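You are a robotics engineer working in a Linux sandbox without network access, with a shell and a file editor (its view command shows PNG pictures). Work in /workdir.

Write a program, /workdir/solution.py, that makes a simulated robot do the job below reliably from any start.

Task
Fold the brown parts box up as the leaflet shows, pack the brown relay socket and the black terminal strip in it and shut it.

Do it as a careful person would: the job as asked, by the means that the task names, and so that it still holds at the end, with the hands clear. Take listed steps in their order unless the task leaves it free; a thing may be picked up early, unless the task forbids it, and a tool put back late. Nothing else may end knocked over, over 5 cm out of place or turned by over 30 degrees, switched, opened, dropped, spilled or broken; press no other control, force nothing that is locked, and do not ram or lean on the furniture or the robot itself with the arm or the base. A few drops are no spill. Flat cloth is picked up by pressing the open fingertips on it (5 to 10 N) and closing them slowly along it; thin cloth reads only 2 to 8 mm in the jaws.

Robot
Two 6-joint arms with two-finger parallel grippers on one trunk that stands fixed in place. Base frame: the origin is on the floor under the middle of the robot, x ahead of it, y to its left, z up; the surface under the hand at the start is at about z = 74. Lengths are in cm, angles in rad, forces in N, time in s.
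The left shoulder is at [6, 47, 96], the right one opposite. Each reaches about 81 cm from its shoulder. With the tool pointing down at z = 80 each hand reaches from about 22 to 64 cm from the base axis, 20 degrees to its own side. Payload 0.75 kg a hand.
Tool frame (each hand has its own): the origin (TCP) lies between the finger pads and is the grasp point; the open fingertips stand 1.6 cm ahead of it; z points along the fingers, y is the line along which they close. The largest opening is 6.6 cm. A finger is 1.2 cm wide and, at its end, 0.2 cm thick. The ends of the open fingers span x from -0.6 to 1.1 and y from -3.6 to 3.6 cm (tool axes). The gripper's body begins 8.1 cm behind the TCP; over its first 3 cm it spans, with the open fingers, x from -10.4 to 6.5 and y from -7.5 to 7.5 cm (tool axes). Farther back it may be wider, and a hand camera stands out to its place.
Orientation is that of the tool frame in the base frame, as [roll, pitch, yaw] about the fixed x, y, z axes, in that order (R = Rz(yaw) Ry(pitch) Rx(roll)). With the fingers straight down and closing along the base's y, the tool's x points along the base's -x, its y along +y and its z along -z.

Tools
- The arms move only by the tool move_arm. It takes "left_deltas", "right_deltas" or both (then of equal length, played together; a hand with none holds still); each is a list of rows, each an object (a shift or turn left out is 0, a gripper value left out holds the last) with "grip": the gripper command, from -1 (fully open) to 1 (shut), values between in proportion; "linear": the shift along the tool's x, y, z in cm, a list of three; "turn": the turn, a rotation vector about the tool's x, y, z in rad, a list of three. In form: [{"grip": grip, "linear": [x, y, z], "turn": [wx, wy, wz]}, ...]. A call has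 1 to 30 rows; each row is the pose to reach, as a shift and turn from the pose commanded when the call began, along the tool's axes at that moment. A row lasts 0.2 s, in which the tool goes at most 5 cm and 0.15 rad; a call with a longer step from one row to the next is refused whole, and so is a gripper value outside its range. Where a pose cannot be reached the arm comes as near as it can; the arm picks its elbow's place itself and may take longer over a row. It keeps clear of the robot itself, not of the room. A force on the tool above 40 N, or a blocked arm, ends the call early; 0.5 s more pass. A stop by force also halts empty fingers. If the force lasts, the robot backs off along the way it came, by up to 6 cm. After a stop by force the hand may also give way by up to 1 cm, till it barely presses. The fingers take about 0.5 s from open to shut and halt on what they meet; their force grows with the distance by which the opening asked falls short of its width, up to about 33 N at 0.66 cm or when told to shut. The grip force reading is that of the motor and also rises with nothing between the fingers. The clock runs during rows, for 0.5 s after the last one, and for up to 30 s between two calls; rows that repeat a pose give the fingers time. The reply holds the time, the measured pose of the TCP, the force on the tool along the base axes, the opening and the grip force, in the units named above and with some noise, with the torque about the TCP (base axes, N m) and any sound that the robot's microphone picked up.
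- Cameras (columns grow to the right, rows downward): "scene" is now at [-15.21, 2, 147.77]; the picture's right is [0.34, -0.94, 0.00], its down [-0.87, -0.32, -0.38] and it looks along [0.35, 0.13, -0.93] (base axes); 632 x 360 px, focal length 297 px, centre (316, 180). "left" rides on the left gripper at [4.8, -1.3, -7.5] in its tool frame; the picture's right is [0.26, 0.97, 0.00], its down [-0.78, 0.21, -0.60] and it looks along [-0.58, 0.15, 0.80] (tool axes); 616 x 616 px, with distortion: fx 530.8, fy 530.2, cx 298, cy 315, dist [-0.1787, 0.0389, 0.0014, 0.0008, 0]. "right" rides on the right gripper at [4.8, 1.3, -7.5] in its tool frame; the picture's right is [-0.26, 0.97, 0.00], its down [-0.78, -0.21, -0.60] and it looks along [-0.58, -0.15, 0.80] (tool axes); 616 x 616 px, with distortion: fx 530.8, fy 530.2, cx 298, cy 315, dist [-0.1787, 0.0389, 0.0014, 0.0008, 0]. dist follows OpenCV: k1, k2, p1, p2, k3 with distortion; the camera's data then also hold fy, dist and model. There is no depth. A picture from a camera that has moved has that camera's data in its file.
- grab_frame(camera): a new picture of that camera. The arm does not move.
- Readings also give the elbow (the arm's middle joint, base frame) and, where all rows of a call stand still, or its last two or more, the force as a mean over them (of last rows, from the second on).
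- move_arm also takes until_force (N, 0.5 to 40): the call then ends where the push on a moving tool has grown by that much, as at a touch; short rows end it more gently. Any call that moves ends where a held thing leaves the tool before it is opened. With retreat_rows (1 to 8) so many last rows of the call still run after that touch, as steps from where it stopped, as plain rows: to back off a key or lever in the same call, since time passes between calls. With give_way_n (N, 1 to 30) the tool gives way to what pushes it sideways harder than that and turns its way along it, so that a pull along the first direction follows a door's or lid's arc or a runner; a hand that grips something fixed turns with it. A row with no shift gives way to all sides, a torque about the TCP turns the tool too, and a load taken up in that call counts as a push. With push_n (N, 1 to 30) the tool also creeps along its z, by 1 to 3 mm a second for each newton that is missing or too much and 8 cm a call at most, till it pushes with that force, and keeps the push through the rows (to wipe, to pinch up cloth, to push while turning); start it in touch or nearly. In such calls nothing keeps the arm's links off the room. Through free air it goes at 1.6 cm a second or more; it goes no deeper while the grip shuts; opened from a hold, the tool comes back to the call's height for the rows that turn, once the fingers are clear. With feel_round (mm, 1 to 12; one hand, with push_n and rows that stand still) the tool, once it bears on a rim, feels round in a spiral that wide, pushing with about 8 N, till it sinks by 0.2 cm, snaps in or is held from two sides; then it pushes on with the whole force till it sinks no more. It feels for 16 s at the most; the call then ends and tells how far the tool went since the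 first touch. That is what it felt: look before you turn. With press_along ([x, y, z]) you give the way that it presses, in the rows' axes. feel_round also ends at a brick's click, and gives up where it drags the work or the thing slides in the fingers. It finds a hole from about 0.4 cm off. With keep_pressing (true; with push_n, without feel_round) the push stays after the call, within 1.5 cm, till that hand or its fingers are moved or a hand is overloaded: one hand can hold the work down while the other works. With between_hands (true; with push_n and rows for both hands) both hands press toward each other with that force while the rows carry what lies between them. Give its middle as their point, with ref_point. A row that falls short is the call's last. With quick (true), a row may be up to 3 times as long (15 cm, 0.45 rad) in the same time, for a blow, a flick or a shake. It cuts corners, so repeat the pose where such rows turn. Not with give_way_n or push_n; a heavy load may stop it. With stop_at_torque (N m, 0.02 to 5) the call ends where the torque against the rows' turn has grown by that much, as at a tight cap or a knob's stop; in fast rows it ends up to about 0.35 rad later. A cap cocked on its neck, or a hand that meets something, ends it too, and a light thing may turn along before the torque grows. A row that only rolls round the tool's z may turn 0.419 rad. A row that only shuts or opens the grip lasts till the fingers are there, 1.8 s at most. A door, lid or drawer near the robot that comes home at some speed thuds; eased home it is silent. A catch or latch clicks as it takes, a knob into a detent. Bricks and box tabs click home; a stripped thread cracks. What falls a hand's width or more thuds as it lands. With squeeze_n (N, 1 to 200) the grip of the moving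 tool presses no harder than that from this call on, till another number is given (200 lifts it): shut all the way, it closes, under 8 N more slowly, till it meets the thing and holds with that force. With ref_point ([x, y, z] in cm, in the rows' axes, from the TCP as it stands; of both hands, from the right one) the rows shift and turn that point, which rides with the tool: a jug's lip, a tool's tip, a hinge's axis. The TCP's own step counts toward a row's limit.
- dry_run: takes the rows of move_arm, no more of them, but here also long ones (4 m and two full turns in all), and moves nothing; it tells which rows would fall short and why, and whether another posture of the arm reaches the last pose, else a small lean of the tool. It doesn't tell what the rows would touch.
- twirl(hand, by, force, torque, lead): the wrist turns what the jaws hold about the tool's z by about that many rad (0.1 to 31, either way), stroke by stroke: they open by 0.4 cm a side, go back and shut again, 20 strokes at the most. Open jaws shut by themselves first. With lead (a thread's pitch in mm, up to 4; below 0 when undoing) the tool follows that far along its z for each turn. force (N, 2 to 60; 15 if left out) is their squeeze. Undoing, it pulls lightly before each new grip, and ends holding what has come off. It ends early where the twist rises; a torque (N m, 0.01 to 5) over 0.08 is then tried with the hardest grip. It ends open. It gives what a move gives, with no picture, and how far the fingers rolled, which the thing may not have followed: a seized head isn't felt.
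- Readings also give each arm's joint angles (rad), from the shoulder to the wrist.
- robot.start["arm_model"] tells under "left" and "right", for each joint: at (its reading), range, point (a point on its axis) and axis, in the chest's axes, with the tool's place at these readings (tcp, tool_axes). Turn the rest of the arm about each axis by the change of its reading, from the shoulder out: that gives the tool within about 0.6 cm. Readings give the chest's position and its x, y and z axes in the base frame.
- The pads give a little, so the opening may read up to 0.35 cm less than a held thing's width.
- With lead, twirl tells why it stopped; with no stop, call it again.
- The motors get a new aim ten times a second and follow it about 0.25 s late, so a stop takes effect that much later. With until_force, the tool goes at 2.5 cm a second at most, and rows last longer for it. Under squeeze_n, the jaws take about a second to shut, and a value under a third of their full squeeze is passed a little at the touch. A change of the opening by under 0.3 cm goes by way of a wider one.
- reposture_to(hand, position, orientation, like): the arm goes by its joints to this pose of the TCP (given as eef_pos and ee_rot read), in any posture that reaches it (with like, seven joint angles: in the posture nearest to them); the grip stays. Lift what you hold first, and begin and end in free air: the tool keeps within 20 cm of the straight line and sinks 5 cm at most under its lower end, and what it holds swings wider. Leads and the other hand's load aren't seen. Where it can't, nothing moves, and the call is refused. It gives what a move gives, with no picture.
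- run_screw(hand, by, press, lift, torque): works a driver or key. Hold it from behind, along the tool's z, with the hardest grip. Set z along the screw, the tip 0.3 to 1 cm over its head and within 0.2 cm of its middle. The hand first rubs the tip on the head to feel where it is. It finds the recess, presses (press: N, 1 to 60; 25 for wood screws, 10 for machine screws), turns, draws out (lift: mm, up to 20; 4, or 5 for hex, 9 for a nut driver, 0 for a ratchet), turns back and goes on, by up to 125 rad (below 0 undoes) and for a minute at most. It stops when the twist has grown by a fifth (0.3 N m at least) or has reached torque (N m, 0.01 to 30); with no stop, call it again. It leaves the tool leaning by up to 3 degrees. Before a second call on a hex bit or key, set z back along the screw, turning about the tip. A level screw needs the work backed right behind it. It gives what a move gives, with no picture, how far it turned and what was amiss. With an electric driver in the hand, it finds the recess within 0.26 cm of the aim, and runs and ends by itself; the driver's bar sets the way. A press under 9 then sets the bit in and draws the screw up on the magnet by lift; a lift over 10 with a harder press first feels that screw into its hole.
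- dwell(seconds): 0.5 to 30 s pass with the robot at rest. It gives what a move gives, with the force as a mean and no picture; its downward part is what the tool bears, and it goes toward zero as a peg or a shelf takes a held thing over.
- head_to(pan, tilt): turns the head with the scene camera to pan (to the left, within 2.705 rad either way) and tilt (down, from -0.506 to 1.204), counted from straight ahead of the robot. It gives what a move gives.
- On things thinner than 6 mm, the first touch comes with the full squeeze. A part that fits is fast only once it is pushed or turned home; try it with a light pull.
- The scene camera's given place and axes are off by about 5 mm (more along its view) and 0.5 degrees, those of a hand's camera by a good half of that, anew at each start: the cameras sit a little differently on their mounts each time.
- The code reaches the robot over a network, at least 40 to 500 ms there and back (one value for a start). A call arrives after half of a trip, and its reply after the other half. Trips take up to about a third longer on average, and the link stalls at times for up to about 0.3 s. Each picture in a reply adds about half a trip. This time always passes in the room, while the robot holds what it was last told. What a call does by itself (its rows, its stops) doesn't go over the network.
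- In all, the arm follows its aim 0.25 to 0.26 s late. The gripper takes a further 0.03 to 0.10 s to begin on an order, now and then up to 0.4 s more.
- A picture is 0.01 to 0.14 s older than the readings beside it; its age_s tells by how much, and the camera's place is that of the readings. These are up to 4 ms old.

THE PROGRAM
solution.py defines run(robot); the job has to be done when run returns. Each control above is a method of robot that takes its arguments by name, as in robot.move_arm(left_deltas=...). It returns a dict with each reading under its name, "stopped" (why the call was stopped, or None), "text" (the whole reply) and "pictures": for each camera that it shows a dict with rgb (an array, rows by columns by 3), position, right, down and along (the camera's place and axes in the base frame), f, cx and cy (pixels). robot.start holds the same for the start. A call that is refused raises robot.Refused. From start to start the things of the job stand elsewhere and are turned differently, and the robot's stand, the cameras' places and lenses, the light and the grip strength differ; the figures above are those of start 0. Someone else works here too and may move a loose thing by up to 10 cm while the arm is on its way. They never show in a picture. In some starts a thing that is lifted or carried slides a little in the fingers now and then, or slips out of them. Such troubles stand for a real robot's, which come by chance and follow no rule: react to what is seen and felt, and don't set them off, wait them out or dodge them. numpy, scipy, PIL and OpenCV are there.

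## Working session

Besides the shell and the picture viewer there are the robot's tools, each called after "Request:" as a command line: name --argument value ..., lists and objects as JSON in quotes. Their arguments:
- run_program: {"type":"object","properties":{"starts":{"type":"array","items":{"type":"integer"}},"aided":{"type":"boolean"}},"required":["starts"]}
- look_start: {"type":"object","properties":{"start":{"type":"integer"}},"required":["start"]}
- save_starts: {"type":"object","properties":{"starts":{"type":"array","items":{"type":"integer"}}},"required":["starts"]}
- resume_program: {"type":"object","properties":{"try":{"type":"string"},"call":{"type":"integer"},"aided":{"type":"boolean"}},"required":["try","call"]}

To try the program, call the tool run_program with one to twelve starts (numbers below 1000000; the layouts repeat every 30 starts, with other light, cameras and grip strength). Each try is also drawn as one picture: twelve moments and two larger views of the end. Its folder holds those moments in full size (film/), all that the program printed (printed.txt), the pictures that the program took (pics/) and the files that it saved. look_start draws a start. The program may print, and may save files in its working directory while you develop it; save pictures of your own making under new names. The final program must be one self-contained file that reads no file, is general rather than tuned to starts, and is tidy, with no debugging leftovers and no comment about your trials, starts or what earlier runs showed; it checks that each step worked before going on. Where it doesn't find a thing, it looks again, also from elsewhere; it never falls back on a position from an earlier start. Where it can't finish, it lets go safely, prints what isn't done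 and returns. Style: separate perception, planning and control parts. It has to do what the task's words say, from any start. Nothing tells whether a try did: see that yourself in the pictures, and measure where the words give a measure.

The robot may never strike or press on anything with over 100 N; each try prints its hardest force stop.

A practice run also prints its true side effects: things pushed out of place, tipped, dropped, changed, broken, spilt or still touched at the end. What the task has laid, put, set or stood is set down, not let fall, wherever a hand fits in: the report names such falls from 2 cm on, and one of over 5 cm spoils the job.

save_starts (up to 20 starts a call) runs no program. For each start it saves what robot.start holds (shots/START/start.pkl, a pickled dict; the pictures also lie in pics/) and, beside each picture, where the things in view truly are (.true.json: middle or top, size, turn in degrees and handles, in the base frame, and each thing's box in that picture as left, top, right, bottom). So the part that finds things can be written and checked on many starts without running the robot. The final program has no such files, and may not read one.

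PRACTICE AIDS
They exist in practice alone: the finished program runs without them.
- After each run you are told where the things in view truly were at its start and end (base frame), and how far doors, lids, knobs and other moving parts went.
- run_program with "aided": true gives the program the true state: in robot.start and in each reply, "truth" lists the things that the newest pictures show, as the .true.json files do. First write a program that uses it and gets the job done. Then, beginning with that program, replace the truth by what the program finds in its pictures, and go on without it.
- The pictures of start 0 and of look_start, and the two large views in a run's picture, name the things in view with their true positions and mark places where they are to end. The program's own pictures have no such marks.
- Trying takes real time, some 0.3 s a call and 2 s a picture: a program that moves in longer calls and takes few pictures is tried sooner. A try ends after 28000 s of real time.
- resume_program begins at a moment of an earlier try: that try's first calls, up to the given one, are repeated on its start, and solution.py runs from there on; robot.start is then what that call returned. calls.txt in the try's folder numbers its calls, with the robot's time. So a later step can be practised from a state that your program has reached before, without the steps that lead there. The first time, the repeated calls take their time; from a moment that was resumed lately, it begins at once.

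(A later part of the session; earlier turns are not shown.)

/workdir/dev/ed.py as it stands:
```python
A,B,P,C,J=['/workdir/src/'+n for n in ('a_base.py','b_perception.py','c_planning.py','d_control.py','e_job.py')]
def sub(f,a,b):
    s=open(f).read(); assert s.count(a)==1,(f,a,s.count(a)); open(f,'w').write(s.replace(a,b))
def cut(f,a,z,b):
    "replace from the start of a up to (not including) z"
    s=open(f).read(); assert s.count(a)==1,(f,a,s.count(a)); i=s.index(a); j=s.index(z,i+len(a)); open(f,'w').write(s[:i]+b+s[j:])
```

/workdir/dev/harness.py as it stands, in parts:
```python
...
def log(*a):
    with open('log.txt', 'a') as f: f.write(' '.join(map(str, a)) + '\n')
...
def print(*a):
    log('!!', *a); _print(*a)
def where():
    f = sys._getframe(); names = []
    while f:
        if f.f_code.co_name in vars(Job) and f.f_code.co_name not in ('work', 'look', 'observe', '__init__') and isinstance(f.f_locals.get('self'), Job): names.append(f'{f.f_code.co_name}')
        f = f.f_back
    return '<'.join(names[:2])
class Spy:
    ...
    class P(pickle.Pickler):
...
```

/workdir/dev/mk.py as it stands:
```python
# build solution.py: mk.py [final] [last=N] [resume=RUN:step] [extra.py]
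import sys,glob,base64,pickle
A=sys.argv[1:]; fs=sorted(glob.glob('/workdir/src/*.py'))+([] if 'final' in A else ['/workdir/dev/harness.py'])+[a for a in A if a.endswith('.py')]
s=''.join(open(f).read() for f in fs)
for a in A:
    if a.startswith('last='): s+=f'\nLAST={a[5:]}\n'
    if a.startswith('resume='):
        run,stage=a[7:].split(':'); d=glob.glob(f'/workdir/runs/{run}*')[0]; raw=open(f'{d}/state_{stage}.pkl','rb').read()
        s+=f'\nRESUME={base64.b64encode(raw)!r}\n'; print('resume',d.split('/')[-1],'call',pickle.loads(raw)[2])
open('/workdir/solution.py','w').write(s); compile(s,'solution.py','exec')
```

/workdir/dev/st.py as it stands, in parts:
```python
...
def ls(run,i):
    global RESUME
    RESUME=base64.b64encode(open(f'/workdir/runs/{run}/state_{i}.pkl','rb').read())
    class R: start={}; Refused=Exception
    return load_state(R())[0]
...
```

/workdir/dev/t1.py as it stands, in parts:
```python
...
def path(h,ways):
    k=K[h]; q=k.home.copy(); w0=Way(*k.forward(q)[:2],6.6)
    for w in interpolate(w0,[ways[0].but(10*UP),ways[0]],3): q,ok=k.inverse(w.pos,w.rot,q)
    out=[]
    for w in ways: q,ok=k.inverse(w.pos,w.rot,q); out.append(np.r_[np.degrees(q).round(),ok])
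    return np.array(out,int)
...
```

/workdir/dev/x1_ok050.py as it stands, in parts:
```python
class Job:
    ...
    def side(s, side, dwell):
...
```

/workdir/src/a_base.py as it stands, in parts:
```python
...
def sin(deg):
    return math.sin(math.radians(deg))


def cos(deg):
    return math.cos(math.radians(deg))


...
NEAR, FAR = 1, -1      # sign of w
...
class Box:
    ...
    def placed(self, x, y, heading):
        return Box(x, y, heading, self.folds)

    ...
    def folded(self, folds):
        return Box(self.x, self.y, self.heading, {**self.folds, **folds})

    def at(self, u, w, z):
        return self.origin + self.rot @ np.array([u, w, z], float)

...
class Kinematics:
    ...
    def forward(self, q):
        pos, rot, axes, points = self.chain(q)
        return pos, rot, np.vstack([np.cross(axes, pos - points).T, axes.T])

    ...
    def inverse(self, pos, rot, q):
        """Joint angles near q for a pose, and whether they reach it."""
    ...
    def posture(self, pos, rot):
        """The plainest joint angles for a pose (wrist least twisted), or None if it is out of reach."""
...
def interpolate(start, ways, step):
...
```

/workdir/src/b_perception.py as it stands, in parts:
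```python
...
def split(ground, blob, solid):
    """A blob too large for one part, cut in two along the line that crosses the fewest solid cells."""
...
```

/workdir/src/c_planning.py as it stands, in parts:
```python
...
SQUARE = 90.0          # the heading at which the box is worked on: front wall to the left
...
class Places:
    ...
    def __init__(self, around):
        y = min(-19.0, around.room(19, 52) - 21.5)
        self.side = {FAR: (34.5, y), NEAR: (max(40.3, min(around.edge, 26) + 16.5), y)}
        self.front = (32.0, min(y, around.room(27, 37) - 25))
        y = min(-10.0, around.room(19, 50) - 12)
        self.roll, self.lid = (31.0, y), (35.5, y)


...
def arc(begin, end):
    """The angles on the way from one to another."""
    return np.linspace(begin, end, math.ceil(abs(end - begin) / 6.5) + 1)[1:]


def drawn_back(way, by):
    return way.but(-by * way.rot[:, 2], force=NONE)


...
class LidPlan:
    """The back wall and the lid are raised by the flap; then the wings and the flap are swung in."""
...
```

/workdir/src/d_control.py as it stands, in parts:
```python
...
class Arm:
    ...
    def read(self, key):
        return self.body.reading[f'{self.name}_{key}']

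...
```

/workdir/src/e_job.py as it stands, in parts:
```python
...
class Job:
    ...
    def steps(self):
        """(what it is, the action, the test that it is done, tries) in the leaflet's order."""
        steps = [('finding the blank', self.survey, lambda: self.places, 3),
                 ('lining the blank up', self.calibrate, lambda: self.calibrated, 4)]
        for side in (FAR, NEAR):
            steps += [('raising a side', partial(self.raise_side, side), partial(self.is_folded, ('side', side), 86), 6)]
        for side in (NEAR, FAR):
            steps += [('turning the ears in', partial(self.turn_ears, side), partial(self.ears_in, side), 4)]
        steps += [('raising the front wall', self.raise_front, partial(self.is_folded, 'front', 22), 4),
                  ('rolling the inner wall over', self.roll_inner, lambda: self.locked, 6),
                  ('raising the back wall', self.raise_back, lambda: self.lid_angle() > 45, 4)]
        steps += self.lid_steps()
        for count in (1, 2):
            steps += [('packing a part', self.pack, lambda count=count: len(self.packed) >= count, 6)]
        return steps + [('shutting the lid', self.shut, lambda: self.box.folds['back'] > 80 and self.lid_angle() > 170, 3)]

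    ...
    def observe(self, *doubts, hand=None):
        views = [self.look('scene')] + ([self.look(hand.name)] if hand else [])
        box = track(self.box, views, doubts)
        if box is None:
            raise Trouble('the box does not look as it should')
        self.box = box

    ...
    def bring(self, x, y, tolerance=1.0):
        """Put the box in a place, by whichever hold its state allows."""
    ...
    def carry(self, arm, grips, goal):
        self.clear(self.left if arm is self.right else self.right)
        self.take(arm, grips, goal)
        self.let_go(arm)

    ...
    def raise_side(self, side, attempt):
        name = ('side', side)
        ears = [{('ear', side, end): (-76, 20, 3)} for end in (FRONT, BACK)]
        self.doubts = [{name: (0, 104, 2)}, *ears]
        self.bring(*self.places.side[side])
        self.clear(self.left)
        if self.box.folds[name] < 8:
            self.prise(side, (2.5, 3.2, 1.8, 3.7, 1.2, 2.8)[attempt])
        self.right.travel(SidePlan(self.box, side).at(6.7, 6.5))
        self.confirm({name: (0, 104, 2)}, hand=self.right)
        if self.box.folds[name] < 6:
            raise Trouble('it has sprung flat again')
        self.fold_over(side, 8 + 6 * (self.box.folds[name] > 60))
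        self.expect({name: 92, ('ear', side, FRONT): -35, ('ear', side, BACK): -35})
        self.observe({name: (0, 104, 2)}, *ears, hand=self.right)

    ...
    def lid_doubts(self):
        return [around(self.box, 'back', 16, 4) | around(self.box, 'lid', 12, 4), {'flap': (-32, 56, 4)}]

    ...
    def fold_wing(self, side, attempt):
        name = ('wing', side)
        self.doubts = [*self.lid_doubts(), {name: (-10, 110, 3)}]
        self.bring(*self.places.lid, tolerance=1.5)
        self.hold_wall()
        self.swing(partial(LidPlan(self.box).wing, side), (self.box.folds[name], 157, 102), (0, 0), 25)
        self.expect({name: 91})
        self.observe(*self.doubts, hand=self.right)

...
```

View /workdir/tmp/s.png

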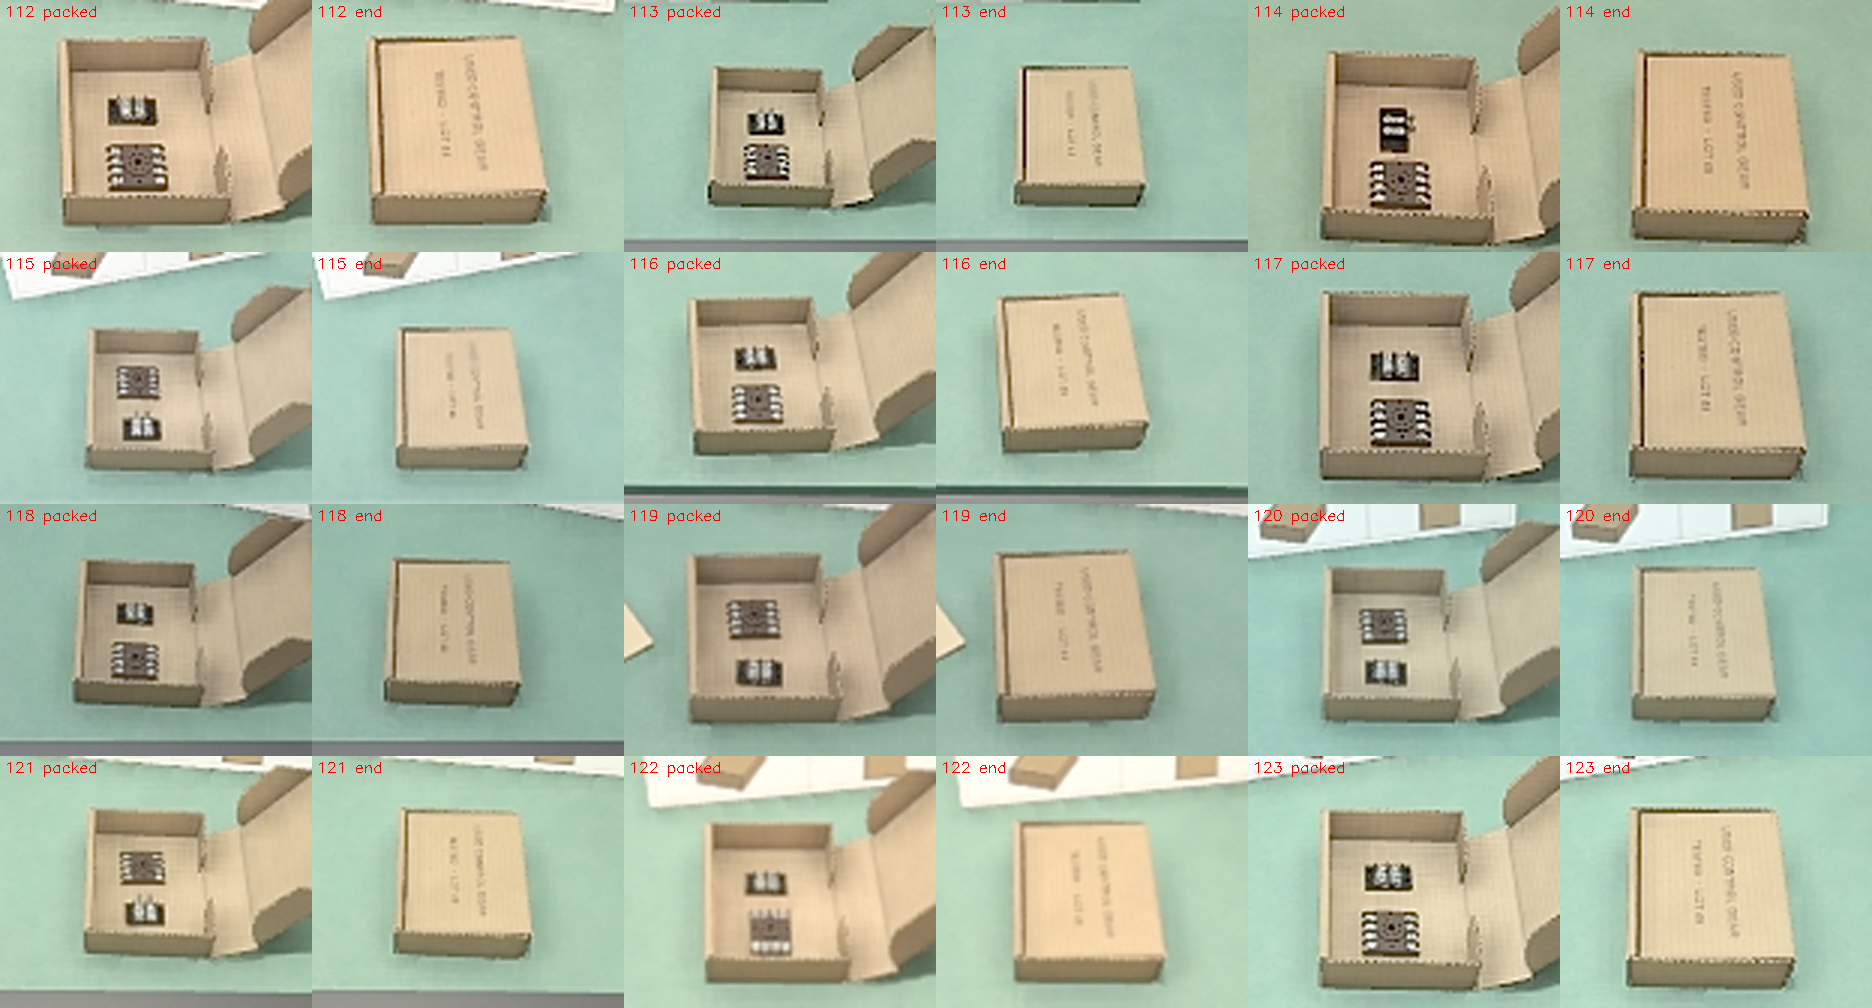

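```bash
cd /workdir && cat > tmp/reach.py <<'E'
import sys; sys.path.insert(0,'/workdir/dev')
from st import *
def ok(job,box,side=FAR):
    arm=job.right; at=partial(LidPlan(box).wing,side); b=box.folds['wing',side]
    first=drawn_back(at(b,4),6); q=arm.kin.posture(first.pos,first.rot)
    if q is None: return 'A'
    rows=interpolate(first,[at(b,4),*[at(a,0) for a in arc(b,157)],*[at(a,0) for a in arc(157,102)],drawn_back(at(102,2.8),6)],3.5)
    for i,w in enumerate(rows):
        q,r=arm.kin.inverse(w.pos,w.rot,q)
        if not r: return 'S' if i>2 else 'B'
    return '.'
for d in sorted(glob.glob('/workdir/runs/066_start*'))[:12]:
    run=os.path.basename(d); job=ls(run,10); b=job.box
    print(run,f'x{b.x:.1f} y{b.y:.1f} h{b.heading:.0f} ba{b.folds["back"]:.0f} li{b.folds["lid"]:.0f}',
      'dx:',''.join(ok(job,b.placed(35.5+dx,-10,90)) for dx in np.arange(-1,3.1,0.5)),
      'dy:',''.join(ok(job,b.placed(36,-10+dy,90)) for dy in np.arange(-2,2.1,1)),
      'dh:',''.join(ok(job,b.placed(36,-10,90+dh)) for dh in np.arange(-6,6.1,2)),
      'ba:',''.join(ok(job,b.placed(36,-10,90).folded({'back':a})) for a in np.arange(18,48,4)),
      'near dx:',''.join(ok(job,b.placed(35.5+dx,-10,90),NEAR) for dx in np.arange(-3,3.1,1)))
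E
python3 tmp/reach.py; grep -h "fold_wing\|raise_back (" runs/066_start4[13]/log.txt | cut -c1-150
```

```text
066_start31 x36.0 y-9.7 h90 ba46 li31 dx: ....AAAAA dy: ....A dh: ....AAA ba: SS...... near dx: .......
066_start34 x36.2 y-9.7 h89 ba47 li23 dx: .......AA dy: ..... dh: .....AA ba: SSS..... near dx: .......
066_start41 x36.2 y-9.6 h91 ba50 li22 dx: ......AAA dy: ..... dh: .....AA ba: SSSS.... near dx: .......
066_start43 x36.1 y-9.6 h91 ba50 li22 dx: ......AAA dy: ..... dh: .....AA ba: SSSS.... near dx: .......
066_start44 x35.9 y-9.5 h91 ba48 li27 dx: .....AAAA dy: ..... dh: ....AAA ba: SS...... near dx: .......
066_start47 x36.2 y-9.7 h89 ba53 li18 dx: ......AAA dy: ..... dh: .....AA ba: SSSS.... near dx: .......
066_start48 x35.9 y-9.6 h90 ba50 li22 dx: ......AAA dy: ..... dh: .....AA ba: SSSS.... near dx: .......
066_start53 x35.6 y-10.0 h88 ba54 li18 dx: ......AAA dy: ..... dh: .....AA ba: SSSS.... near dx: .......
066_start54 x35.7 y-9.7 h88 ba46 li30 dx: .....AAAA dy: ....A dh: ....AAA ba: SS...... near dx: .......
066_start56 x36.0 y-9.6 h89 ba51 li21 dx: ......AAA dy: ..... dh: .....AA ba: SSSS.... near dx: .......
066_start57 x35.6 y-9.8 h89 ba49 li26 dx: .....AAAA dy: ..... dh: ....AAA ba: SSS..... near dx: .......
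066_start59 x36.0 y-9.8 h90 ba47 li25 dx: ......AAA dy: ..... dh: .....AA ba: SSS..... near dx: .......
#242 t474 raise_back (35.8+0.06,-10.2+0.03,90-0.2) to81+9 in100-10
#256 t509 raise_back (35.9+0.05,-9.8+0.05,90-0.1,tilt1) ba46+5 li31-5
#267 t556 fold_wing<fold_wing+r (36.2-0.04,-9.5-0.06,92-1.1) ba46+4 li28-6 fl-21+12 wN92-4
#277 t600 fold_wing<fold_wing+r (36.7+0.10,-9.2+0.14,88-0.4) ba42-2 li30+2 fl-20+5 wF93-1
#252 t504 raise_back (35.4+0.53,-10.0-0.12,90-0.1) to80+10 in100-10
#266 t539 raise_back (35.5+0.45,-9.8-0.04,91-0.9) ba-0+48 li31-1
#275 t584 fold_wing<fold_wing+r (35.7+0.40,-9.5-0.15,92-1.5) ba46+4 li28-6 fl-22+12 wN91-2
#284 t609 fold_wing<fold_wing+r (35.7+0.61,-9.6-0.07,92-1.2) ba46-0 li26-2 fl-22+12 wF78+4
#362 t746 bring<fold_wing (35.0+0.49,-10.1-0.07,91-0.9) wF77+13
#375 t792 fold_wing<fold_wing+r (35.2+0.31,-10.0-0.24,92-1.6) ba42+4 li30-5 fl6+5 wN93-2 wF77+13
#384 t831 fold_wing<fold_wing+r (35.0+0.63,-10.0-0.16,91-0.5) ba44-1 li27-1 fl-6+8 wF92+2
```

```bash
cd /workdir && for f in runs/05[5-9]_*/log.txt runs/06[0-6]_*/log.txt; do awk -v F=$f '/^== 2/{s=2} /^== 3/{s=3} /^== 4/{s=4} /sprung flat/{n[s]++} END{if(s==4) print n[2]+0, n[3]+0}' $f; done | sort | uniq -c; grep -h "confirm<raise_side" runs/066_*/log.txt | awk '{print $5}' | tr '\n' ' '
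```

```text
     78 0 0
      2 0 1
     29 1 0
      2 2 0
sF7-0 sN13-0 sF9-1 sN14-1 sF12-0 sN14-0 sF4-0 sF15+1 sN14-1 sF3-0 sF13+2 sN14-0 sF13-0 sN14+0 sF14-0 sN15-0 sF3-1 sF13-1 sN13-1 sF8-0 sN12+2 sF14-0 sN14-0 sF3-1 sF14+1 sN12+0 sF14+0 sN14+0 
```

```bash
cd /workdir && cat dev/dry.py; nproc
```

```text
# offline stand-in: arm follows exactly; catches crashes, unreachable poses, near collisions
import sys,pickle,json,numpy as np,os,io,contextlib
src=open('/workdir/solution.py').read(); G={'__name__':'sol'}; exec(src,G); G['RESUME']=None
from scipy.spatial.transform import Rotation as Rot
G['Arm'].STIFFNESS=G['Arm'].STIFFNESS*1e6; G['Arm'].FRICTION=G['Arm'].SAG=G['Arm'].LOAD_FRICTION=np.zeros(6)
n=sys.argv[1]; os.makedirs('/workdir/tmp/dry',exist_ok=True); os.chdir('/workdir/tmp/dry')
BOX={'rail':((-2,2),(-7.5,7.5),(-10.5,-7.8)),'motor':((-2.6,2.6),(-3.4,3.4),(-23,-10.5)),'cam':((4,6.5),(0.1,2.5),(-9.4,-7)),'stalk':((2,5),(0,1.8),(-10.2,-8.8)),'d405':((-11,-7),(-2.5,2.5),(-14,-9.4)),'brk':((-7,-2.5),(-1.5,1.5),(-14.5,-12))}
def grid(b): return np.stack(np.meshgrid(*[np.linspace(a,c,max(2,int((c-a)/1.5)+1)) for a,c in b]),-1).reshape(-1,3)
PTS={k:grid(b) for k,b in BOX.items()}; NAMES=np.concatenate([[k]*len(v) for k,v in PTS.items()]); ALL=np.vstack(list(PTS.values()))
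def fing(g):
    return np.array([[x,s*y,1.6-d] for d in np.arange(0,9.5,1.0) for s in(1,-1) for x in(-.15-.41*min(d,7),.7+.26*min(d,7)) for y in(g/2+.07*d,g/2+.2+.43*min(d,6))])
def sdf(P,b):
    b=np.array(b); d=np.abs(P-b.mean(1))-(b[:,1]-b[:,0])/2; return np.linalg.norm(np.maximum(d,0),axis=1)+np.minimum(d.max(1),0)
def LINE():
    f=sys._getframe()
    while f:
        if f.f_code.co_name in vars(G['Job']) and isinstance(f.f_locals.get('self'),G['Job']): return '['+src.split('\n')[f.f_lineno-1].strip()[:50]+']'
        f=f.f_back
FOOT=float(os.environ.get('FOOT',52))
class Fake:
    class Refused(Exception): pass
    def __init__(s):
        s.start=pickle.load(open(f'/workdir/shots/{n}/start.pkl','rb'))
        T={t['name']:t for c in('scene','right','left') for t in json.load(open(f'/workdir/shots/{n}/pics/000_{c}.true.json'))['things']}
        s.start['truth']=list(T.values()); s.cur=dict(s.start); s.K={h:G['Kinematics'](s.start['arm_model'][h]) for h in('left','right')}; s.calls=0
        s.st={h:(np.array(s.cur[h+'_eef_pos']),Rot.from_euler('xyz',s.cur[h+'_ee_rot']).as_matrix(),6.6,np.array(s.cur[h+'_joint angles'])[G['JOINTS']]) for h in s.K}
    def check(s,hs):
        out={}
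        def note(k,d,names):
            i=d.argmin(); k=k+':'+names[i]
            if d[i]<out.get(k,9): out[k]=d[i]
        W={}
        for h,(p,R,g,q) in s.st.items():
            F=fing(g); J=s.K[h].chain(q)[3]; arm=np.linspace(J[3]+(J[3]-J[4])*1.5,J[4],12)
            W[h]=(np.vstack([np.vstack([ALL*[1,1 if h=='right' else -1,1],F])@R.T+p,arm]),np.r_[NAMES,['finger']*len(F),['arm']*12],np.r_[np.zeros(len(ALL)+len(F)),np.full(12,3.5)])
        for h in hs:
            P,N,r=W[h]; o='left' if h=='right' else 'right'; p,R,g,q=s.st[o]; Q=(P-p)@R*[1,1 if o=='right' else -1,1]; nf=N!='finger'
            for k,b in BOX.items(): note(f'{h[0]}~{k}',sdf(Q,b)-r,N)
            note(f'{h[0]}~fing',np.linalg.norm(P[:,None]-W[o][0][W[o][1]=='finger'],axis=2).min(1)-r,N)
            note(f'{h[0]}~arm',np.linalg.norm(P[:,None]-W[o][0][W[o][1]=='arm'],axis=2).min(1)-r-3.5,N)
            note(h[0]+'~plat',sdf(P,((-50,17.5),(-70,70),(78,84)))-r,N); note(h[0]+'~table',(P[:,2]-74-r)[nf],N[nf])
            note(h[0]+'~leaf',np.where(P[:,2]<102,(FOOT+(P[:,2]-74)*19.3/26.5-P[:,0])*.81,9)-r,N)
            for k in('brown relay socket','black terminal strip'):
                if k in T and 'pack' not in G['where'](): note(h[0]+'~part',sdf(P-[*T[k]['centre'][:2],0],((-2.7,2.7),(-2.7,2.7),(74,76.8)))-r,N)
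            job=G.get('JOB')
            if job and job.box:
                for k,(rot,sh) in job.box.frames().items():
                    if abs(rot[2,2])>0.999 and sh[2]<74.3: continue
                    O=np.array(G['PANELS'][k][3]); b=((O[:,0].min(),O[:,0].max()),(O[:,1].min(),O[:,1].max()),(-.15,.15))
                    note(f'{h[0]}~{G["short"](k)}',(sdf((P-sh)@rot,b)-r)[nf],N[nf])
        return out
    def move_arm(s,**kw):
        s.cur=dict(s.cur,left_wrist_force=[0,0,20],right_wrist_force=[0,0,20],text='click'*('close_wall' in G['where']()),stopped=None); s.calls+=1; hs=[h for h in s.K if h+'_deltas' in kw]; S0=dict(s.st); worst={}
        for i in range(len(kw[hs[0]+'_deltas'])):
            for h in hs:
                r=kw[h+'_deltas'][i]; p0,R0=S0[h][:2]; pp,RR,_,q=s.st[h]
                p=p0+R0@r['linear'];R=R0@G['exp_rot'](r['turn']); q,ok=s.K[h].inverse(p,R,q)
                assert i<30 and np.linalg.norm(p-pp)<=5 and np.linalg.norm(G['log_rot'](RR.T@R))<=0.15,('step',np.linalg.norm(p-pp))
                s.st[h]=(p,R,(1-r['grip'])*3.3,q)
            for k,v in s.check(hs).items(): worst[k]=min(v,worst.get(k,9))
        for h in hs:
            p,R,g,q=s.st[h]; s.cur[h+'_eef_pos']=list(p);s.cur[h+'_ee_rot']=list(Rot.from_matrix(R).as_euler('xyz'));s.cur[h+'_joint angles']=list(np.insert(q,2,0)); s.cur[h+'_finger_gap']=max(round(g,2),{'prise':5.5,'pack':4.6}.get(G['where']().split('<')[0],0))
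        bad=sorted([(v,k) for k,v in worst.items() if v<float(os.environ.get('TOL',1.5))])[:4]
        if bad:
            print('!!',s.calls,G['where'](),LINE(),' '.join(f'{k}={v:.1f}' for v,k in bad))
        s.cur['t']=round(s.cur['t']+0.2*(i+1)+0.65,1); return s.cur
    def grab_frame(s,camera): return dict(s.start,t=s.cur['t'])
    def reposture_to(s,**k): return dict(s.cur,text='',stopped=None)
    def head_to(s,**k): return dict(s.cur,text='')
    def dwell(s,seconds): s.cur=dict(s.cur,t=s.cur['t']+seconds); return s.cur
f=Fake(); G['FAKE']=True; OUT=[]
G['dump_state']=lambda j:b''; G['log']=lambda *a: print(*a); G['_print']=lambda *a:None; G['keep']=lambda i:None
Job=G['Job']; T={t['name']:t for t in f.start['truth']}; np_=np
def survey(self,attempt):
    self.doubts=[]; v=self.eyes.view('scene',f.start['pictures']['scene']); self.box=self.body.robot.true_box(); self.places=G['Places'](G['Surroundings'](v,self.box)); self.body.travel(G['REST']['left'],G['REST']['right'])
    if self.places.roll[1]<-10 or self.places.front[1]<-19: print('!!',vars(self.places))
Job.survey=survey; Job.look=lambda s,c:None; G['agreement']=lambda *a:(1,100); G['Eyes'].calibrate=lambda s,b,v:(print('!! views',len(v)) if len(v)<16 else 0,b)[1]
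P0=G['Places']; G['Surroundings0']=G['Surroundings']
cal0=Job.calibrate
def cal(self,a):
    p=self.places; G['Surroundings']=lambda *a:None; G['Places']=lambda *a:p; cal0(self,a)
Job.calibrate=cal; G['is_there']=lambda *a:True
PARTS=[G['Part'](T[k]['centre'],75,T[k]['yaw']+o,np.array(z)) for k,o,z in(('brown relay socket',90,(5.2,4.6)),('black terminal strip',0,(4.8,3))) if k in T]
G['find_parts']=lambda v,c,*a:PARTS[len(G['JOB'].packed):] or PARTS
o=io.StringIO()
try:
    with contextlib.redirect_stdout(o): G['run'](f)
    end=f"dry end t {f.cur['t']} calls {f.calls}"
except Exception:
    import traceback; end=''.join(l for l in traceback.format_exc().splitlines(True) if 'File' in l or not l.startswith(' '))[-600:]
print('\n'.join(l for l in o.getvalue().split('\n') if l.startswith('!!') or len(sys.argv)>2)); print(end)
2
```

```bash
cd /workdir && cat > dev/mc.py <<'E'
# reach margins: run each step from saved states with the box at the rim of the zone that bring() accepts
import sys; sys.path.insert(0,'/workdir/dev')
import st; from st import *
import collections
os.chdir('/workdir/tmp/dry'); G=vars(st); G['FAKE']=True; G['log']=lambda *a:None; G['keep']=lambda i:None
share=float(sys.argv[1]); steps=eval(sys.argv[2]); rng=np.random.default_rng(0)
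class Ideal:
    class Refused(Exception): pass
    n=t=0
    def __init__(s,job): s.job=job
    def reply(s):
        r=dict(s.job.body.reading,text='click',stopped=None)
        for a in (s.job.left,s.job.right):
            p,R,_=a.nominal.forward(a.q); r[a.name+'_eef_pos']=list(p); r[a.name+'_ee_rot']=list(Rotation.from_matrix(R).as_euler('xyz')); r[a.name+'_joint angles']=list(np.insert(a.q,2,0))
            r[a.name+'_wrist_force']=[0,0,20]; r[a.name+'_finger_gap']=max(a.way.gap,{'prise':5.5,'pack':4.6}.get(where().split('<')[0],0))
        return r
    def move_arm(s,**k): return s.reply()
    reposture_to=dwell=move_arm
Job.look=lambda s,c:None; G['is_there']=lambda *a:True
TOL={2:1,3:1,4:1,5:1,7:1.3,9:1.5,10:1.5,11:1.5,14:1.5}
for i in steps:
    res=collections.Counter(); bad=[]
    for d in sorted(glob.glob('/workdir/runs/066_start*')):
        for k in range(int(sys.argv[3])):
            job=ls(os.path.basename(d),i); job.body.robot=Ideal(job); P=job.places
            place={2:P.side[FAR],3:P.side[NEAR],4:P.side[NEAR],5:P.side[FAR],7:P.roll}.get(i,P.lid)
            a=rng.uniform(0,360); t=0.99*TOL[i]*share; dx,dy,dh=t*cos(a),t*sin(a),3*t*rng.choice([-1,1])
            job.box=job.box.placed(place[0]+dx,place[1]+dy,90+dh)
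            try: job.steps()[i][1](0); res['ok']+=1
            except Trouble as e:
                res[str(e)]+=1
                if 'reach' in str(e): bad.append(f'({dx:.1f},{dy:.1f},{dh:.0f})')
    print(i,dict(res),*bad[:8],flush=True)
E
(timeout 560 python3 dev/mc.py 1 "[2,3,4,5]" 4 > tmp/mc1.txt 2>&1 &); timeout 560 python3 dev/mc.py 1 "[7,9,10,11,14]" 4; sleep 5; cat tmp/mc1.txt
```

```text
7 {'ok': 48}
9 {'ok': 48}
10 {'ok': 32, 'the right hand cannot reach': 16} (1.4,0.4,4) (0.7,-1.3,4) (1.4,-0.5,4) (0.2,-1.5,4) (-0.5,1.4,4) (-0.8,1.2,4) (1.5,-0.0,4) (1.4,-0.4,4)
11 {'ok': 48}
14 {'ok': 48}
2 {'ok': 48}
3 {'ok': 48}
4 {'ok': 48}
```

```bash
cd /workdir && cat tmp/mc1.txt; cmp solution.py old/final_a.py && echo same
```

```text
2 {'ok': 48}
3 {'ok': 48}
4 {'ok': 48}
5 {'ok': 48}
same
```

```bash
cd /workdir && python3 - <<'E'
exec(open('/workdir/dev/ed.py').read())
sub(P,"self.roll, self.lid = (31.0, y), (35.5, y)","self.roll, self.lid, self.wing = (31.0, y), (35.5, y), (34.9, y)")
sub(J,"""        self.doubts = [*self.lid_doubts(), {name: (-10, 110, 3)}]
        self.bring(*self.places.lid, tolerance=1.5)
""","""        self.doubts = [*self.lid_doubts(), {name: (-10, 110, 3)}]
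        place, tolerance = (self.places.wing, 0.7) if attempt else (self.places.lid, 1.5)
        self.bring(*place, tolerance=tolerance)
""")
sub(J,"partial(self.is_folded, ('side', side), 86), 6)]","partial(self.is_folded, ('side', side), 86), 8)]")
sub(J,"(2.5, 3.2, 1.8, 3.7, 1.2, 2.8)[attempt]","(2.5, 3.2, 1.8, 3.7, 1.2, 2.8, 4.2, 2.2)[attempt]")
E
sed -e 's/TOL={2:1/TOL={2:1/; s/9:1.5,10:1.5/9:0.7,10:0.7/; s/7:P.roll}/7:P.roll,9:(34.9,P.lid[1]),10:(34.9,P.lid[1])}/; s/P=job.places/P=job.places; P.wing=(34.9,P.lid[1])/; s/\[i\]\[1\](0)/[i][1](1)/' dev/mc.py > tmp/mc2.py && timeout 400 python3 tmp/mc2.py 1 "[9,10]" 4
cat > dev/inject.py <<'E'

_fw = Job.fold_wing
def fold_wing(self, side, attempt):
    if side == FAR and attempt == 0 and not self.jammed:
        self.carry(self.left, wall_grips, self.box.placed(self.places.lid[0] + 1.0, self.places.lid[1] + 0.3, SQUARE + 3.5)); self.observe()
        log('INJECTED box at the rim of its zone')
    return _fw(self, side, attempt)
Job.fold_wing = fold_wing
E
python3 dev/mk.py dev/inject.py && echo built
```

```text
9 {'ok': 48}
10 {'ok': 47, 'the right hand cannot reach': 1} (0.7,-0.0,2)
built
```

```bash
cd /workdir && python3 - <<'E'
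exec(open('/workdir/dev/ed.py').read())
sub(P,"(34.9, y)","(34.8, y)"); sub(J,"(self.places.wing, 0.7)","(self.places.wing, 0.6)")
E
sed -i 's/34\.9/34.8/g; s/9:0.7,10:0.7/9:0.6,10:0.6/' tmp/mc2.py && timeout 400 python3 tmp/mc2.py 1 "[10]" 8; python3 dev/mk.py dev/inject.py && echo built
```

```text
10 {'ok': 96}
built
```

Request:
run_program --starts '[31,44,54,57,102,116]' --aided true

```text
start 31: the program ran to its end; ended at 822 s after 383 calls; force stops 0; side effects: none; picture: runs/069_start31/film.png
truly, at the start (base frame, cm): brown parts box middle [38.9, -10.0, 74.1], turned 167.0 degrees; brown relay socket middle [40.9, 26.0, 75.9], turned -75.0 degrees; brown parts box inside top [38.9, -10.2, 74.3], turned 167.0 degrees; black terminal strip middle [30.6, 24.5, 75.9], turned 0.0 degrees; order board middle [35.5, 25.1, 74.5], turned -80.0 degrees; brown parts box right side middle [27.3, -7.3, 74.1], turned to -0.0 degrees (shut 90.0, open 0.0); brown parts box right front ear middle [29.6, 2.6, 74.1], turned to -0.0 degrees (shut 90.0, open 0.0); brown parts box inner wall middle [42.6, 6.1, 74.1], turned to -0.0 degrees (shut 90.0, open 0.0); brown parts box right back ear middle [25.0, -17.3, 74.1], turned to 0.0 degrees (shut 90.0, open 0.0); brown parts box wall top middle [41.9, 3.1, 74.1], turned to -0.0 degrees (shut 90.0, open 0.0); brown parts box front wall middle [41.3, 0.1, 74.1], turned to -0.0 degrees (shut 90.0, open 0.0); brown parts box back wall middle [36.5, -20.2, 74.1], turned to -0.0 degrees (shut 90.0, open 0.0); brown parts box right lid wing middle [23.7, -27.7, 74.1], turned to 0.0 degrees (shut 90.0, open 0.0); brown parts box lid middle [34.3, -29.8, 74.1], turned to 0.0 degrees (shut 90.0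, open 0.0); brown parts box left side middle [50.5, -12.7, 74.1], turned to -0.0 degrees (shut 90.0, open 0.0); brown parts box left back ear middle [48.2, -22.7, 74.1], turned to 0.0 degrees (shut 90.0, open 0.0)
truly, at the end (base frame, cm): brown relay socket middle [38.3, -8.9, 75.2], turned -177.0 degrees; order board middle [35.5, 25.1, 74.5], turned -80.0 degrees; brown parts box lid middle [35.2, -9.9, 79.3], turned to 94.8 degrees (shut 90.0, open 0.0); brown parts box right side middle [26.0, -9.5, 76.9], turned to 90.0 degrees (shut 90.0, open 0.0); folded blue t-shirt middle [40.2, 79.9, 76.9], turned -179.0 degrees
truly, parts that move: brown parts box right side turns from 90 (shut) to 0 (open) degrees: -0 at the start, -0 to 159.8 on the way, 90 at the end; brown parts box right front ear turns from 90 (shut) to 0 (open) degrees: -0 at the start, -74.4 to 148 on the way, 89.6 at the end; brown parts box inner wall turns from 90 (shut) to 0 (open) degrees: -0 at the start, -0 to 109.5 on the way, 85.1 at the end; brown parts box right back ear turns from 90 (shut) to 0 (open) degrees: 0 at the start, -36.2 to 151.9 on the way, 89.5 at the end; brown parts box wall top turns from 90 (shut) to 0 (open) degrees: -0 at the start, -0.2 to 97.2 on the way, 94.1 at the end; brown parts box front wall turns from 90 (shut) to 0 (open) degrees: -0 at the start, -0.5 to 90.5 on the way, 89.5 at the end; brown parts box back wall turns from 90 (shut) to 0 (open) degrees: -0 at the start, -1.2 to 90.5 on the way, 87.9 at the end; brown parts box right lid wing turns from 90 (shut) to 0 (open) degrees: 0 at the start, -0.4 to 153.9 on the way, 91.6 at the end
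folding a wing: the right hand cannot reach
DONE

start 44: the program ran to its end; ended at 934 s after 413 calls; force stops 0; side effects: none; picture: runs/069_start44/film.png
truly, at the start (base frame, cm): brown parts box middle [37.9, -11.1, 74.1], turned -177.0 degrees; brown relay socket middle [33.6, 21.2, 75.9], turned 95.0 degrees; brown parts box inside top [37.9, -11.3, 74.3], turned -177.0 degrees; black terminal strip middle [44.0, 21.0, 75.9], turned 170.0 degrees; brown parts box right side middle [26.0, -11.8, 74.1], turned to -0.0 degrees (shut 90.0, open 0.0); brown parts box back wall middle [38.4, -21.5, 74.1], turned to -0.0 degrees (shut 90.0, open 0.0); brown parts box front wall middle [37.3, -0.7, 74.1], turned to -0.0 degrees (shut 90.0, open 0.0); brown parts box right back ear middle [26.5, -22.0, 74.1], turned to 0.0 degrees (shut 90.0, open 0.0); brown parts box right front ear middle [25.4, -1.5, 74.1], turned to -0.0 degrees (shut 90.0, open 0.0); brown parts box wall top middle [37.1, 2.4, 74.1], turned to -0.0 degrees (shut 90.0, open 0.0); brown parts box left side middle [49.8, -10.5, 74.1], turned to -0.0 degrees (shut 90.0, open 0.0); brown parts box inner wall middle [37.0, 5.4, 74.1], turned to -0.0 degrees (shut 90.0, open 0.0); order board middle [39.1, 21.3, 74.5], turned 90.0 degrees; brown parts box left back ear middle [50.3, -20.7, 74.1], turned to 0.0 degrees (shut 90.0, open 0.0); brown parts box left front ear middle [49.2, -0.2, 74.1], turned to -0.0 degrees (shut 90.0, open 0.0); brown parts box lid middle [39.0, -31.4, 74.1], turned to 0.0 degrees (shut 90.0, open 0.0)
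truly, at the end (base frame, cm): black terminal strip middle [37.5, -9.1, 75.2], turned 91.0 degrees; order board middle [39.1, 21.3, 74.5], turned 90.0 degrees; brown parts box back wall middle [34.3, -17.3, 76.9], turned to 87.9 degrees (shut 90.0, open 0.0); brown parts box lid middle [34.3, -10.3, 79.3], turned to 94.8 degrees (shut 90.0, open 0.0); folded blue t-shirt middle [40.2, 79.9, 76.9], turned -179.0 degrees; brown parts box right side middle [25.2, -9.6, 76.9], turned to 90.4 degrees (shut 90.0, open 0.0)
truly, parts that move: brown parts box right side turns from 90 (shut) to 0 (open) degrees: -0 at the start, -0 to 157.6 on the way, 90.4 at the end; brown parts box back wall turns from 90 (shut) to 0 (open) degrees: -0 at the start, -1.2 to 90.5 on the way, 87.9 at the end; brown parts box front wall turns from 90 (shut) to 0 (open) degrees: -0 at the start, -0.3 to 90.6 on the way, 89.5 at the end; brown parts box right back ear turns from 90 (shut) to 0 (open) degrees: 0 at the start, -62.6 to 152.8 on the way, 89.5 at the end; brown parts box right front ear turns from 90 (shut) to 0 (open) degrees: -0 at the start, -67.6 to 147.5 on the way, 89.6 at the end; brown parts box wall top turns from 90 (shut) to 0 (open) degrees: -0 at the start, -0.1 to 97.5 on the way, 94.5 at the end; brown parts box left side turns from 90 (shut) to 0 (open) degrees: -0 at the start, -0 to 158.8 on the way, 89.8 at the end; brown parts box inner wall turns from 90 (shut) to 0 (open) degrees: -0 at the start, -0 to 109.6 on the way, 84.7 at the end
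raising a side: it has sprung flat again
folding a wing: the right hand cannot reach
DONE

start 54: the program ran to its end; ended at 961 s after 382 calls; force stops 0; side effects: none; picture: runs/069_start54/film.png
truly, at the start (base frame, cm): brown parts box middle [39.2, -4.7, 74.1], turned -178.0 degrees; brown relay socket middle [46.5, 21.1, 75.9], turned 173.0 degrees; brown parts box inside top [39.2, -4.9, 74.3], turned -178.0 degrees; black terminal strip middle [49.0, 31.2, 75.9], turned -112.0 degrees; brown parts box right side middle [27.3, -5.2, 74.1], turned to -0.0 degrees (shut 90.0, open 0.0); brown parts box back wall middle [39.6, -15.2, 74.1], turned to -0.0 degrees (shut 90.0, open 0.0); brown parts box right back ear middle [27.7, -15.4, 74.1], turned to 0.0 degrees (shut 90.0, open 0.0); order board middle [47.7, 26.4, 74.5], turned 168.0 degrees; brown parts box right front ear middle [27.0, 5.1, 74.1], turned to -0.0 degrees (shut 90.0, open 0.0); brown parts box front wall middle [38.9, 5.7, 74.1], turned to -0.0 degrees (shut 90.0, open 0.0); brown parts box lid middle [40.0, -25.0, 74.1], turned to 0.0 degrees (shut 90.0, open 0.0); brown parts box right lid wing middle [29.2, -25.8, 74.1], turned to 0.0 degrees (shut 90.0, open 0.0); brown parts box left side middle [51.1, -4.3, 74.1], turned to -0.0 degrees (shut 90.0, open 0.0); brown parts box wall top middle [38.8, 8.8, 74.1], turned to -0.0 degrees (shut 90.0, open 0.0); brown parts box left back ear middle [51.5, -14.6, 74.1], turned to 0.0 degrees (shut 90.0, open 0.0); brown parts box inner wall middle [38.6, 11.8, 74.1], turned to -0.0 degrees (shut 90.0, open 0.0)
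truly, at the end (base frame, cm): black terminal strip middle [37.7, -9.0, 75.2], turned 179.0 degrees; order board middle [47.7, 26.4, 74.5], turned 168.0 degrees; brown parts box lid middle [34.5, -10.0, 79.3], turned to 94.8 degrees (shut 90.0, open 0.0); brown parts box right side middle [25.4, -9.2, 76.9], turned to 90.3 degrees (shut 90.0, open 0.0)
truly, parts that move: brown parts box right side turns from 90 (shut) to 0 (open) degrees: -0 at the start, -0 to 159 on the way, 90.3 at the end; brown parts box back wall turns from 90 (shut) to 0 (open) degrees: -0 at the start, -1.6 to 90.5 on the way, 87.9 at the end; brown parts box right back ear turns from 90 (shut) to 0 (open) degrees: 0 at the start, -64.1 to 153.5 on the way, 89.5 at the end; brown parts box right front ear turns from 90 (shut) to 0 (open) degrees: -0 at the start, -72.2 to 148.6 on the way, 89.6 at the end; brown parts box front wall turns from 90 (shut) to 0 (open) degrees: -0 at the start, -1.9 to 90.9 on the way, 89.5 at the end; brown parts box lid turns from 90 (shut) to 0 (open) degrees: 0 at the start, -0.4 to 94.8 on the way, 94.8 at the end; brown parts box right lid wing turns from 90 (shut) to 0 (open) degrees: 0 at the start, -0.3 to 153.7 on the way, 91.3 at the end; brown parts box left side turns from 90 (shut) to 0 (open) degrees: -0 at the start, -0 to 158.7 on the way, 89.8 at the end
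folding a wing: the right hand cannot reach
DONE

start 57: the program ran to its end; ended at 864 s after 436 calls; force stops 0; side effects: none; picture: runs/069_start57/film.png
truly, at the start (base frame, cm): brown parts box middle [38.6, -10.6, 74.1], turned -180.0 degrees; brown relay socket middle [45.4, 19.1, 75.9], turned 100.0 degrees; brown parts box inside top [38.6, -10.8, 74.3], turned -180.0 degrees; black terminal strip middle [55.9, 19.8, 75.9], turned 175.0 degrees; brown parts box right side middle [26.6, -10.7, 74.1], turned to -0.0 degrees (shut 90.0, open 0.0); brown parts box right back ear middle [26.7, -21.0, 74.1], turned to 0.0 degrees (shut 90.0, open 0.0); brown parts box back wall middle [38.6, -21.0, 74.1], turned to -0.0 degrees (shut 90.0, open 0.0); brown parts box inner wall middle [38.4, 6.0, 74.1], turned to -0.0 degrees (shut 90.0, open 0.0); brown parts box right front ear middle [26.6, -0.4, 74.1], turned to -0.0 degrees (shut 90.0, open 0.0); brown parts box front wall middle [38.5, -0.2, 74.1], turned to -0.0 degrees (shut 90.0, open 0.0); brown parts box right lid wing middle [27.9, -31.3, 74.1], turned to 0.0 degrees (shut 90.0, open 0.0); brown parts box lid middle [38.7, -30.9, 74.1], turned to 0.0 degrees (shut 90.0, open 0.0); brown parts box wall top middle [38.5, 2.9, 74.1], turned to -0.0 degrees (shut 90.0, open 0.0); brown parts box left side middle [50.5, -10.5, 74.1], turned to -0.0 degrees (shut 90.0, open 0.0); brown parts box left back ear middle [50.5, -20.8, 74.1], turned to 0.0 degrees (shut 90.0, open 0.0); order board middle [50.9, 19.6, 74.5], turned 95.0 degrees
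truly, at the end (base frame, cm): black terminal strip middle [38.2, -8.8, 75.2], turned 91.0 degrees; brown parts box lid middle [34.8, -10.0, 79.3], turned to 94.8 degrees (shut 90.0, open 0.0); order board middle [50.9, 19.6, 74.5], turned 95.0 degrees; brown parts box right side middle [25.6, -9.6, 76.9], turned to 90.1 degrees (shut 90.0, open 0.0)
truly, parts that move: brown parts box right side turns from 90 (shut) to 0 (open) degrees: -0 at the start, -0 to 157.6 on the way, 90.1 at the end; brown parts box right back ear turns from 90 (shut) to 0 (open) degrees: 0 at the start, -62.9 to 150.4 on the way, 89.5 at the end; brown parts box back wall turns from 90 (shut) to 0 (open) degrees: -0 at the start, -0.2 to 90.5 on the way, 87.9 at the end; brown parts box inner wall turns from 90 (shut) to 0 (open) degrees: -0 at the start, -0 to 109.7 on the way, 85.2 at the end; brown parts box right front ear turns from 90 (shut) to 0 (open) degrees: -0 at the start, -67.6 to 148.5 on the way, 90 at the end; brown parts box front wall turns from 90 (shut) to 0 (open) degrees: -0 at the start, -1.5 to 90.5 on the way, 89.5 at the end; brown parts box right lid wing turns from 90 (shut) to 0 (open) degrees: 0 at the start, 0 to 154.9 on the way, 92.1 at the end; brown parts box lid turns from 90 (shut) to 0 (open) degrees: 0 at the start, -0.3 to 94.8 on the way, 94.8 at the end
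raising a side: it has sprung flat again
folding a wing: the right hand cannot reach
DONE

start 102: the program ran to its end; ended at 820 s after 395 calls; force stops 0; side effects: none; picture: runs/069_start102/film.png
truly, at the start (base frame, cm): brown parts box middle [29.9, 0.1, 74.1], turned 147.0 degrees; brown relay socket middle [40.0, 25.8, 75.9], turned 126.0 degrees; brown parts box inside top [29.8, -0.1, 74.3], turned 147.0 degrees; black terminal strip middle [49.1, 31.0, 75.9], turned -159.0 degrees; brown parts box left side middle [39.9, -6.5, 74.1], turned to -0.0 degrees (shut 90.0, open 0.0); brown parts box front wall middle [35.7, 8.8, 74.1], turned to -0.0 degrees (shut 90.0, open 0.0); brown parts box left front ear middle [45.5, 2.1, 74.1], turned to -0.0 degrees (shut 90.0, open 0.0); brown parts box back wall middle [24.2, -8.6, 74.1], turned to -0.0 degrees (shut 90.0, open 0.0); brown parts box left back ear middle [34.2, -15.0, 74.1], turned to 0.0 degrees (shut 90.0, open 0.0); brown parts box wall top middle [37.3, 11.4, 74.1], turned to -0.0 degrees (shut 90.0, open 0.0); brown parts box inner wall middle [39.0, 13.9, 74.1], turned to -0.0 degrees (shut 90.0, open 0.0); brown parts box right side middle [20.0, 6.6, 74.1], turned to -0.0 degrees (shut 90.0, open 0.0); box leaflet middle [62.8, -7.6, 87.3], turned -92.0 degrees; order board middle [44.7, 28.7, 74.5], turned 121.0 degrees; brown parts box right front ear middle [25.6, 15.2, 74.1], turned to -0.0 degrees (shut 90.0, open 0.0); brown parts box lid middle [18.7, -16.9, 74.1], turned to -0.0 degrees (shut 90.0, open 0.0)
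truly, at the end (base frame, cm): black terminal strip middle [38.1, -10.0, 75.2], turned 91.0 degrees; order board middle [44.7, 28.7, 74.5], turned 121.0 degrees; brown parts box lid middle [34.6, -10.6, 79.3], turned to 94.6 degrees (shut 90.0, open 0.0); brown parts box right side middle [25.5, -10.0, 76.9], turned to 89.9 degrees (shut 90.0, open 0.0)
truly, parts that move: brown parts box left side turns from 90 (shut) to 0 (open) degrees: -0 at the start, -0 to 158 on the way, 89.8 at the end; brown parts box front wall turns from 90 (shut) to 0 (open) degrees: -0 at the start, -1.7 to 90.5 on the way, 89.5 at the end; brown parts box left front ear turns from 90 (shut) to 0 (open) degrees: -0 at the start, -69 to 155.2 on the way, 89.6 at the end; brown parts box back wall turns from 90 (shut) to 0 (open) degrees: -0 at the start, -1.7 to 90.5 on the way, 87.8 at the end; brown parts box left back ear turns from 90 (shut) to 0 (open) degrees: 0 at the start, -63.7 to 151.6 on the way, 89.5 at the end; brown parts box wall top turns from 90 (shut) to 0 (open) degrees: -0 at the start, -0.3 to 97.8 on the way, 94 at the end; brown parts box inner wall turns from 90 (shut) to 0 (open) degrees: -0 at the start, -0 to 109.5 on the way, 85.3 at the end; brown parts box right side turns from 90 (shut) to 0 (open) degrees: -0 at the start, -0 to 158 on the way, 89.9 at the end
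folding a wing: the right hand cannot reach
DONE

start 116: the program ran to its end; ended at 918 s after 490 calls; force stops 0; side effects: none; picture: runs/069_start116/film.png
truly, at the start (base frame, cm): brown parts box middle [44.0, -20.6, 74.1], turned 170.0 degrees; brown relay socket middle [57.8, 24.1, 75.9], turned 55.0 degrees; brown parts box inside top [44.0, -20.7, 74.3], turned 170.0 degrees; black terminal strip middle [65.7, 17.2, 75.9], turned 130.0 degrees; brown parts box right side middle [32.3, -18.5, 74.1], turned to -0.0 degrees (shut 90.0, open 0.0); brown parts box right front ear middle [34.1, -8.4, 74.1], turned to -0.0 degrees (shut 90.0, open 0.0); brown parts box front wall middle [45.8, -10.3, 74.1], turned to -0.0 degrees (shut 90.0, open 0.0); brown parts box wall top middle [46.4, -7.2, 74.1], turned to -0.0 degrees (shut 90.0, open 0.0); brown parts box right back ear middle [30.5, -28.6, 74.1], turned to 0.0 degrees (shut 90.0, open 0.0); brown parts box back wall middle [42.2, -30.8, 74.1], turned to -0.0 degrees (shut 90.0, open 0.0); brown parts box inner wall middle [46.9, -4.2, 74.1], turned to -0.0 degrees (shut 90.0, open 0.0); brown parts box left side middle [55.8, -22.6, 74.1], turned to -0.0 degrees (shut 90.0, open 0.0); brown parts box left front ear middle [57.5, -12.5, 74.1], turned to -0.0 degrees (shut 90.0, open 0.0); brown parts box left back ear middle [54.0, -32.7, 74.1], turned to 0.0 degrees (shut 90.0, open 0.0); folded blue t-shirt middle [50.1, 74.9, 76.9], turned -179.0 degrees; brown parts box right lid wing middle [29.8, -39.0, 74.1], turned to 0.0 degrees (shut 90.0, open 0.0)
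truly, at the end (base frame, cm): black terminal strip middle [38.7, -9.2, 75.2], turned 90.0 degrees; brown parts box lid middle [35.6, -10.2, 79.3], turned to 94.8 degrees (shut 90.0, open 0.0); brown parts box right side middle [26.4, -9.8, 76.9], turned to 89.9 degrees (shut 90.0, open 0.0); folded blue t-shirt middle [50.1, 74.9, 76.9], turned -179.0 degrees
truly, parts that move: brown parts box right side turns from 90 (shut) to 0 (open) degrees: -0 at the start, -0 to 160.1 on the way, 89.9 at the end; brown parts box right front ear turns from 90 (shut) to 0 (open) degrees: -0 at the start, -75.5 to 147.6 on the way, 89.6 at the end; brown parts box front wall turns from 90 (shut) to 0 (open) degrees: -0 at the start, -0.5 to 90.5 on the way, 89.5 at the end; brown parts box wall top turns from 90 (shut) to 0 (open) degrees: -0 at the start, -0.2 to 97.4 on the way, 94 at the end; brown parts box right back ear turns from 90 (shut) to 0 (open) degrees: 0 at the start, -37.4 to 153.4 on the way, 89.5 at the end; brown parts box back wall turns from 90 (shut) to 0 (open) degrees: -0 at the start, -1 to 90.4 on the way, 87.9 at the end; brown parts box inner wall turns from 90 (shut) to 0 (open) degrees: -0 at the start, -0 to 109.9 on the way, 85.3 at the end; brown parts box left side turns from 90 (shut) to 0 (open) degrees: -0 at the start, -0 to 159.8 on the way, 89.8 at the end
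raising a side: it has sprung flat again
raising a side: it has sprung flat again
folding a wing: the right hand cannot reach
DONE
```

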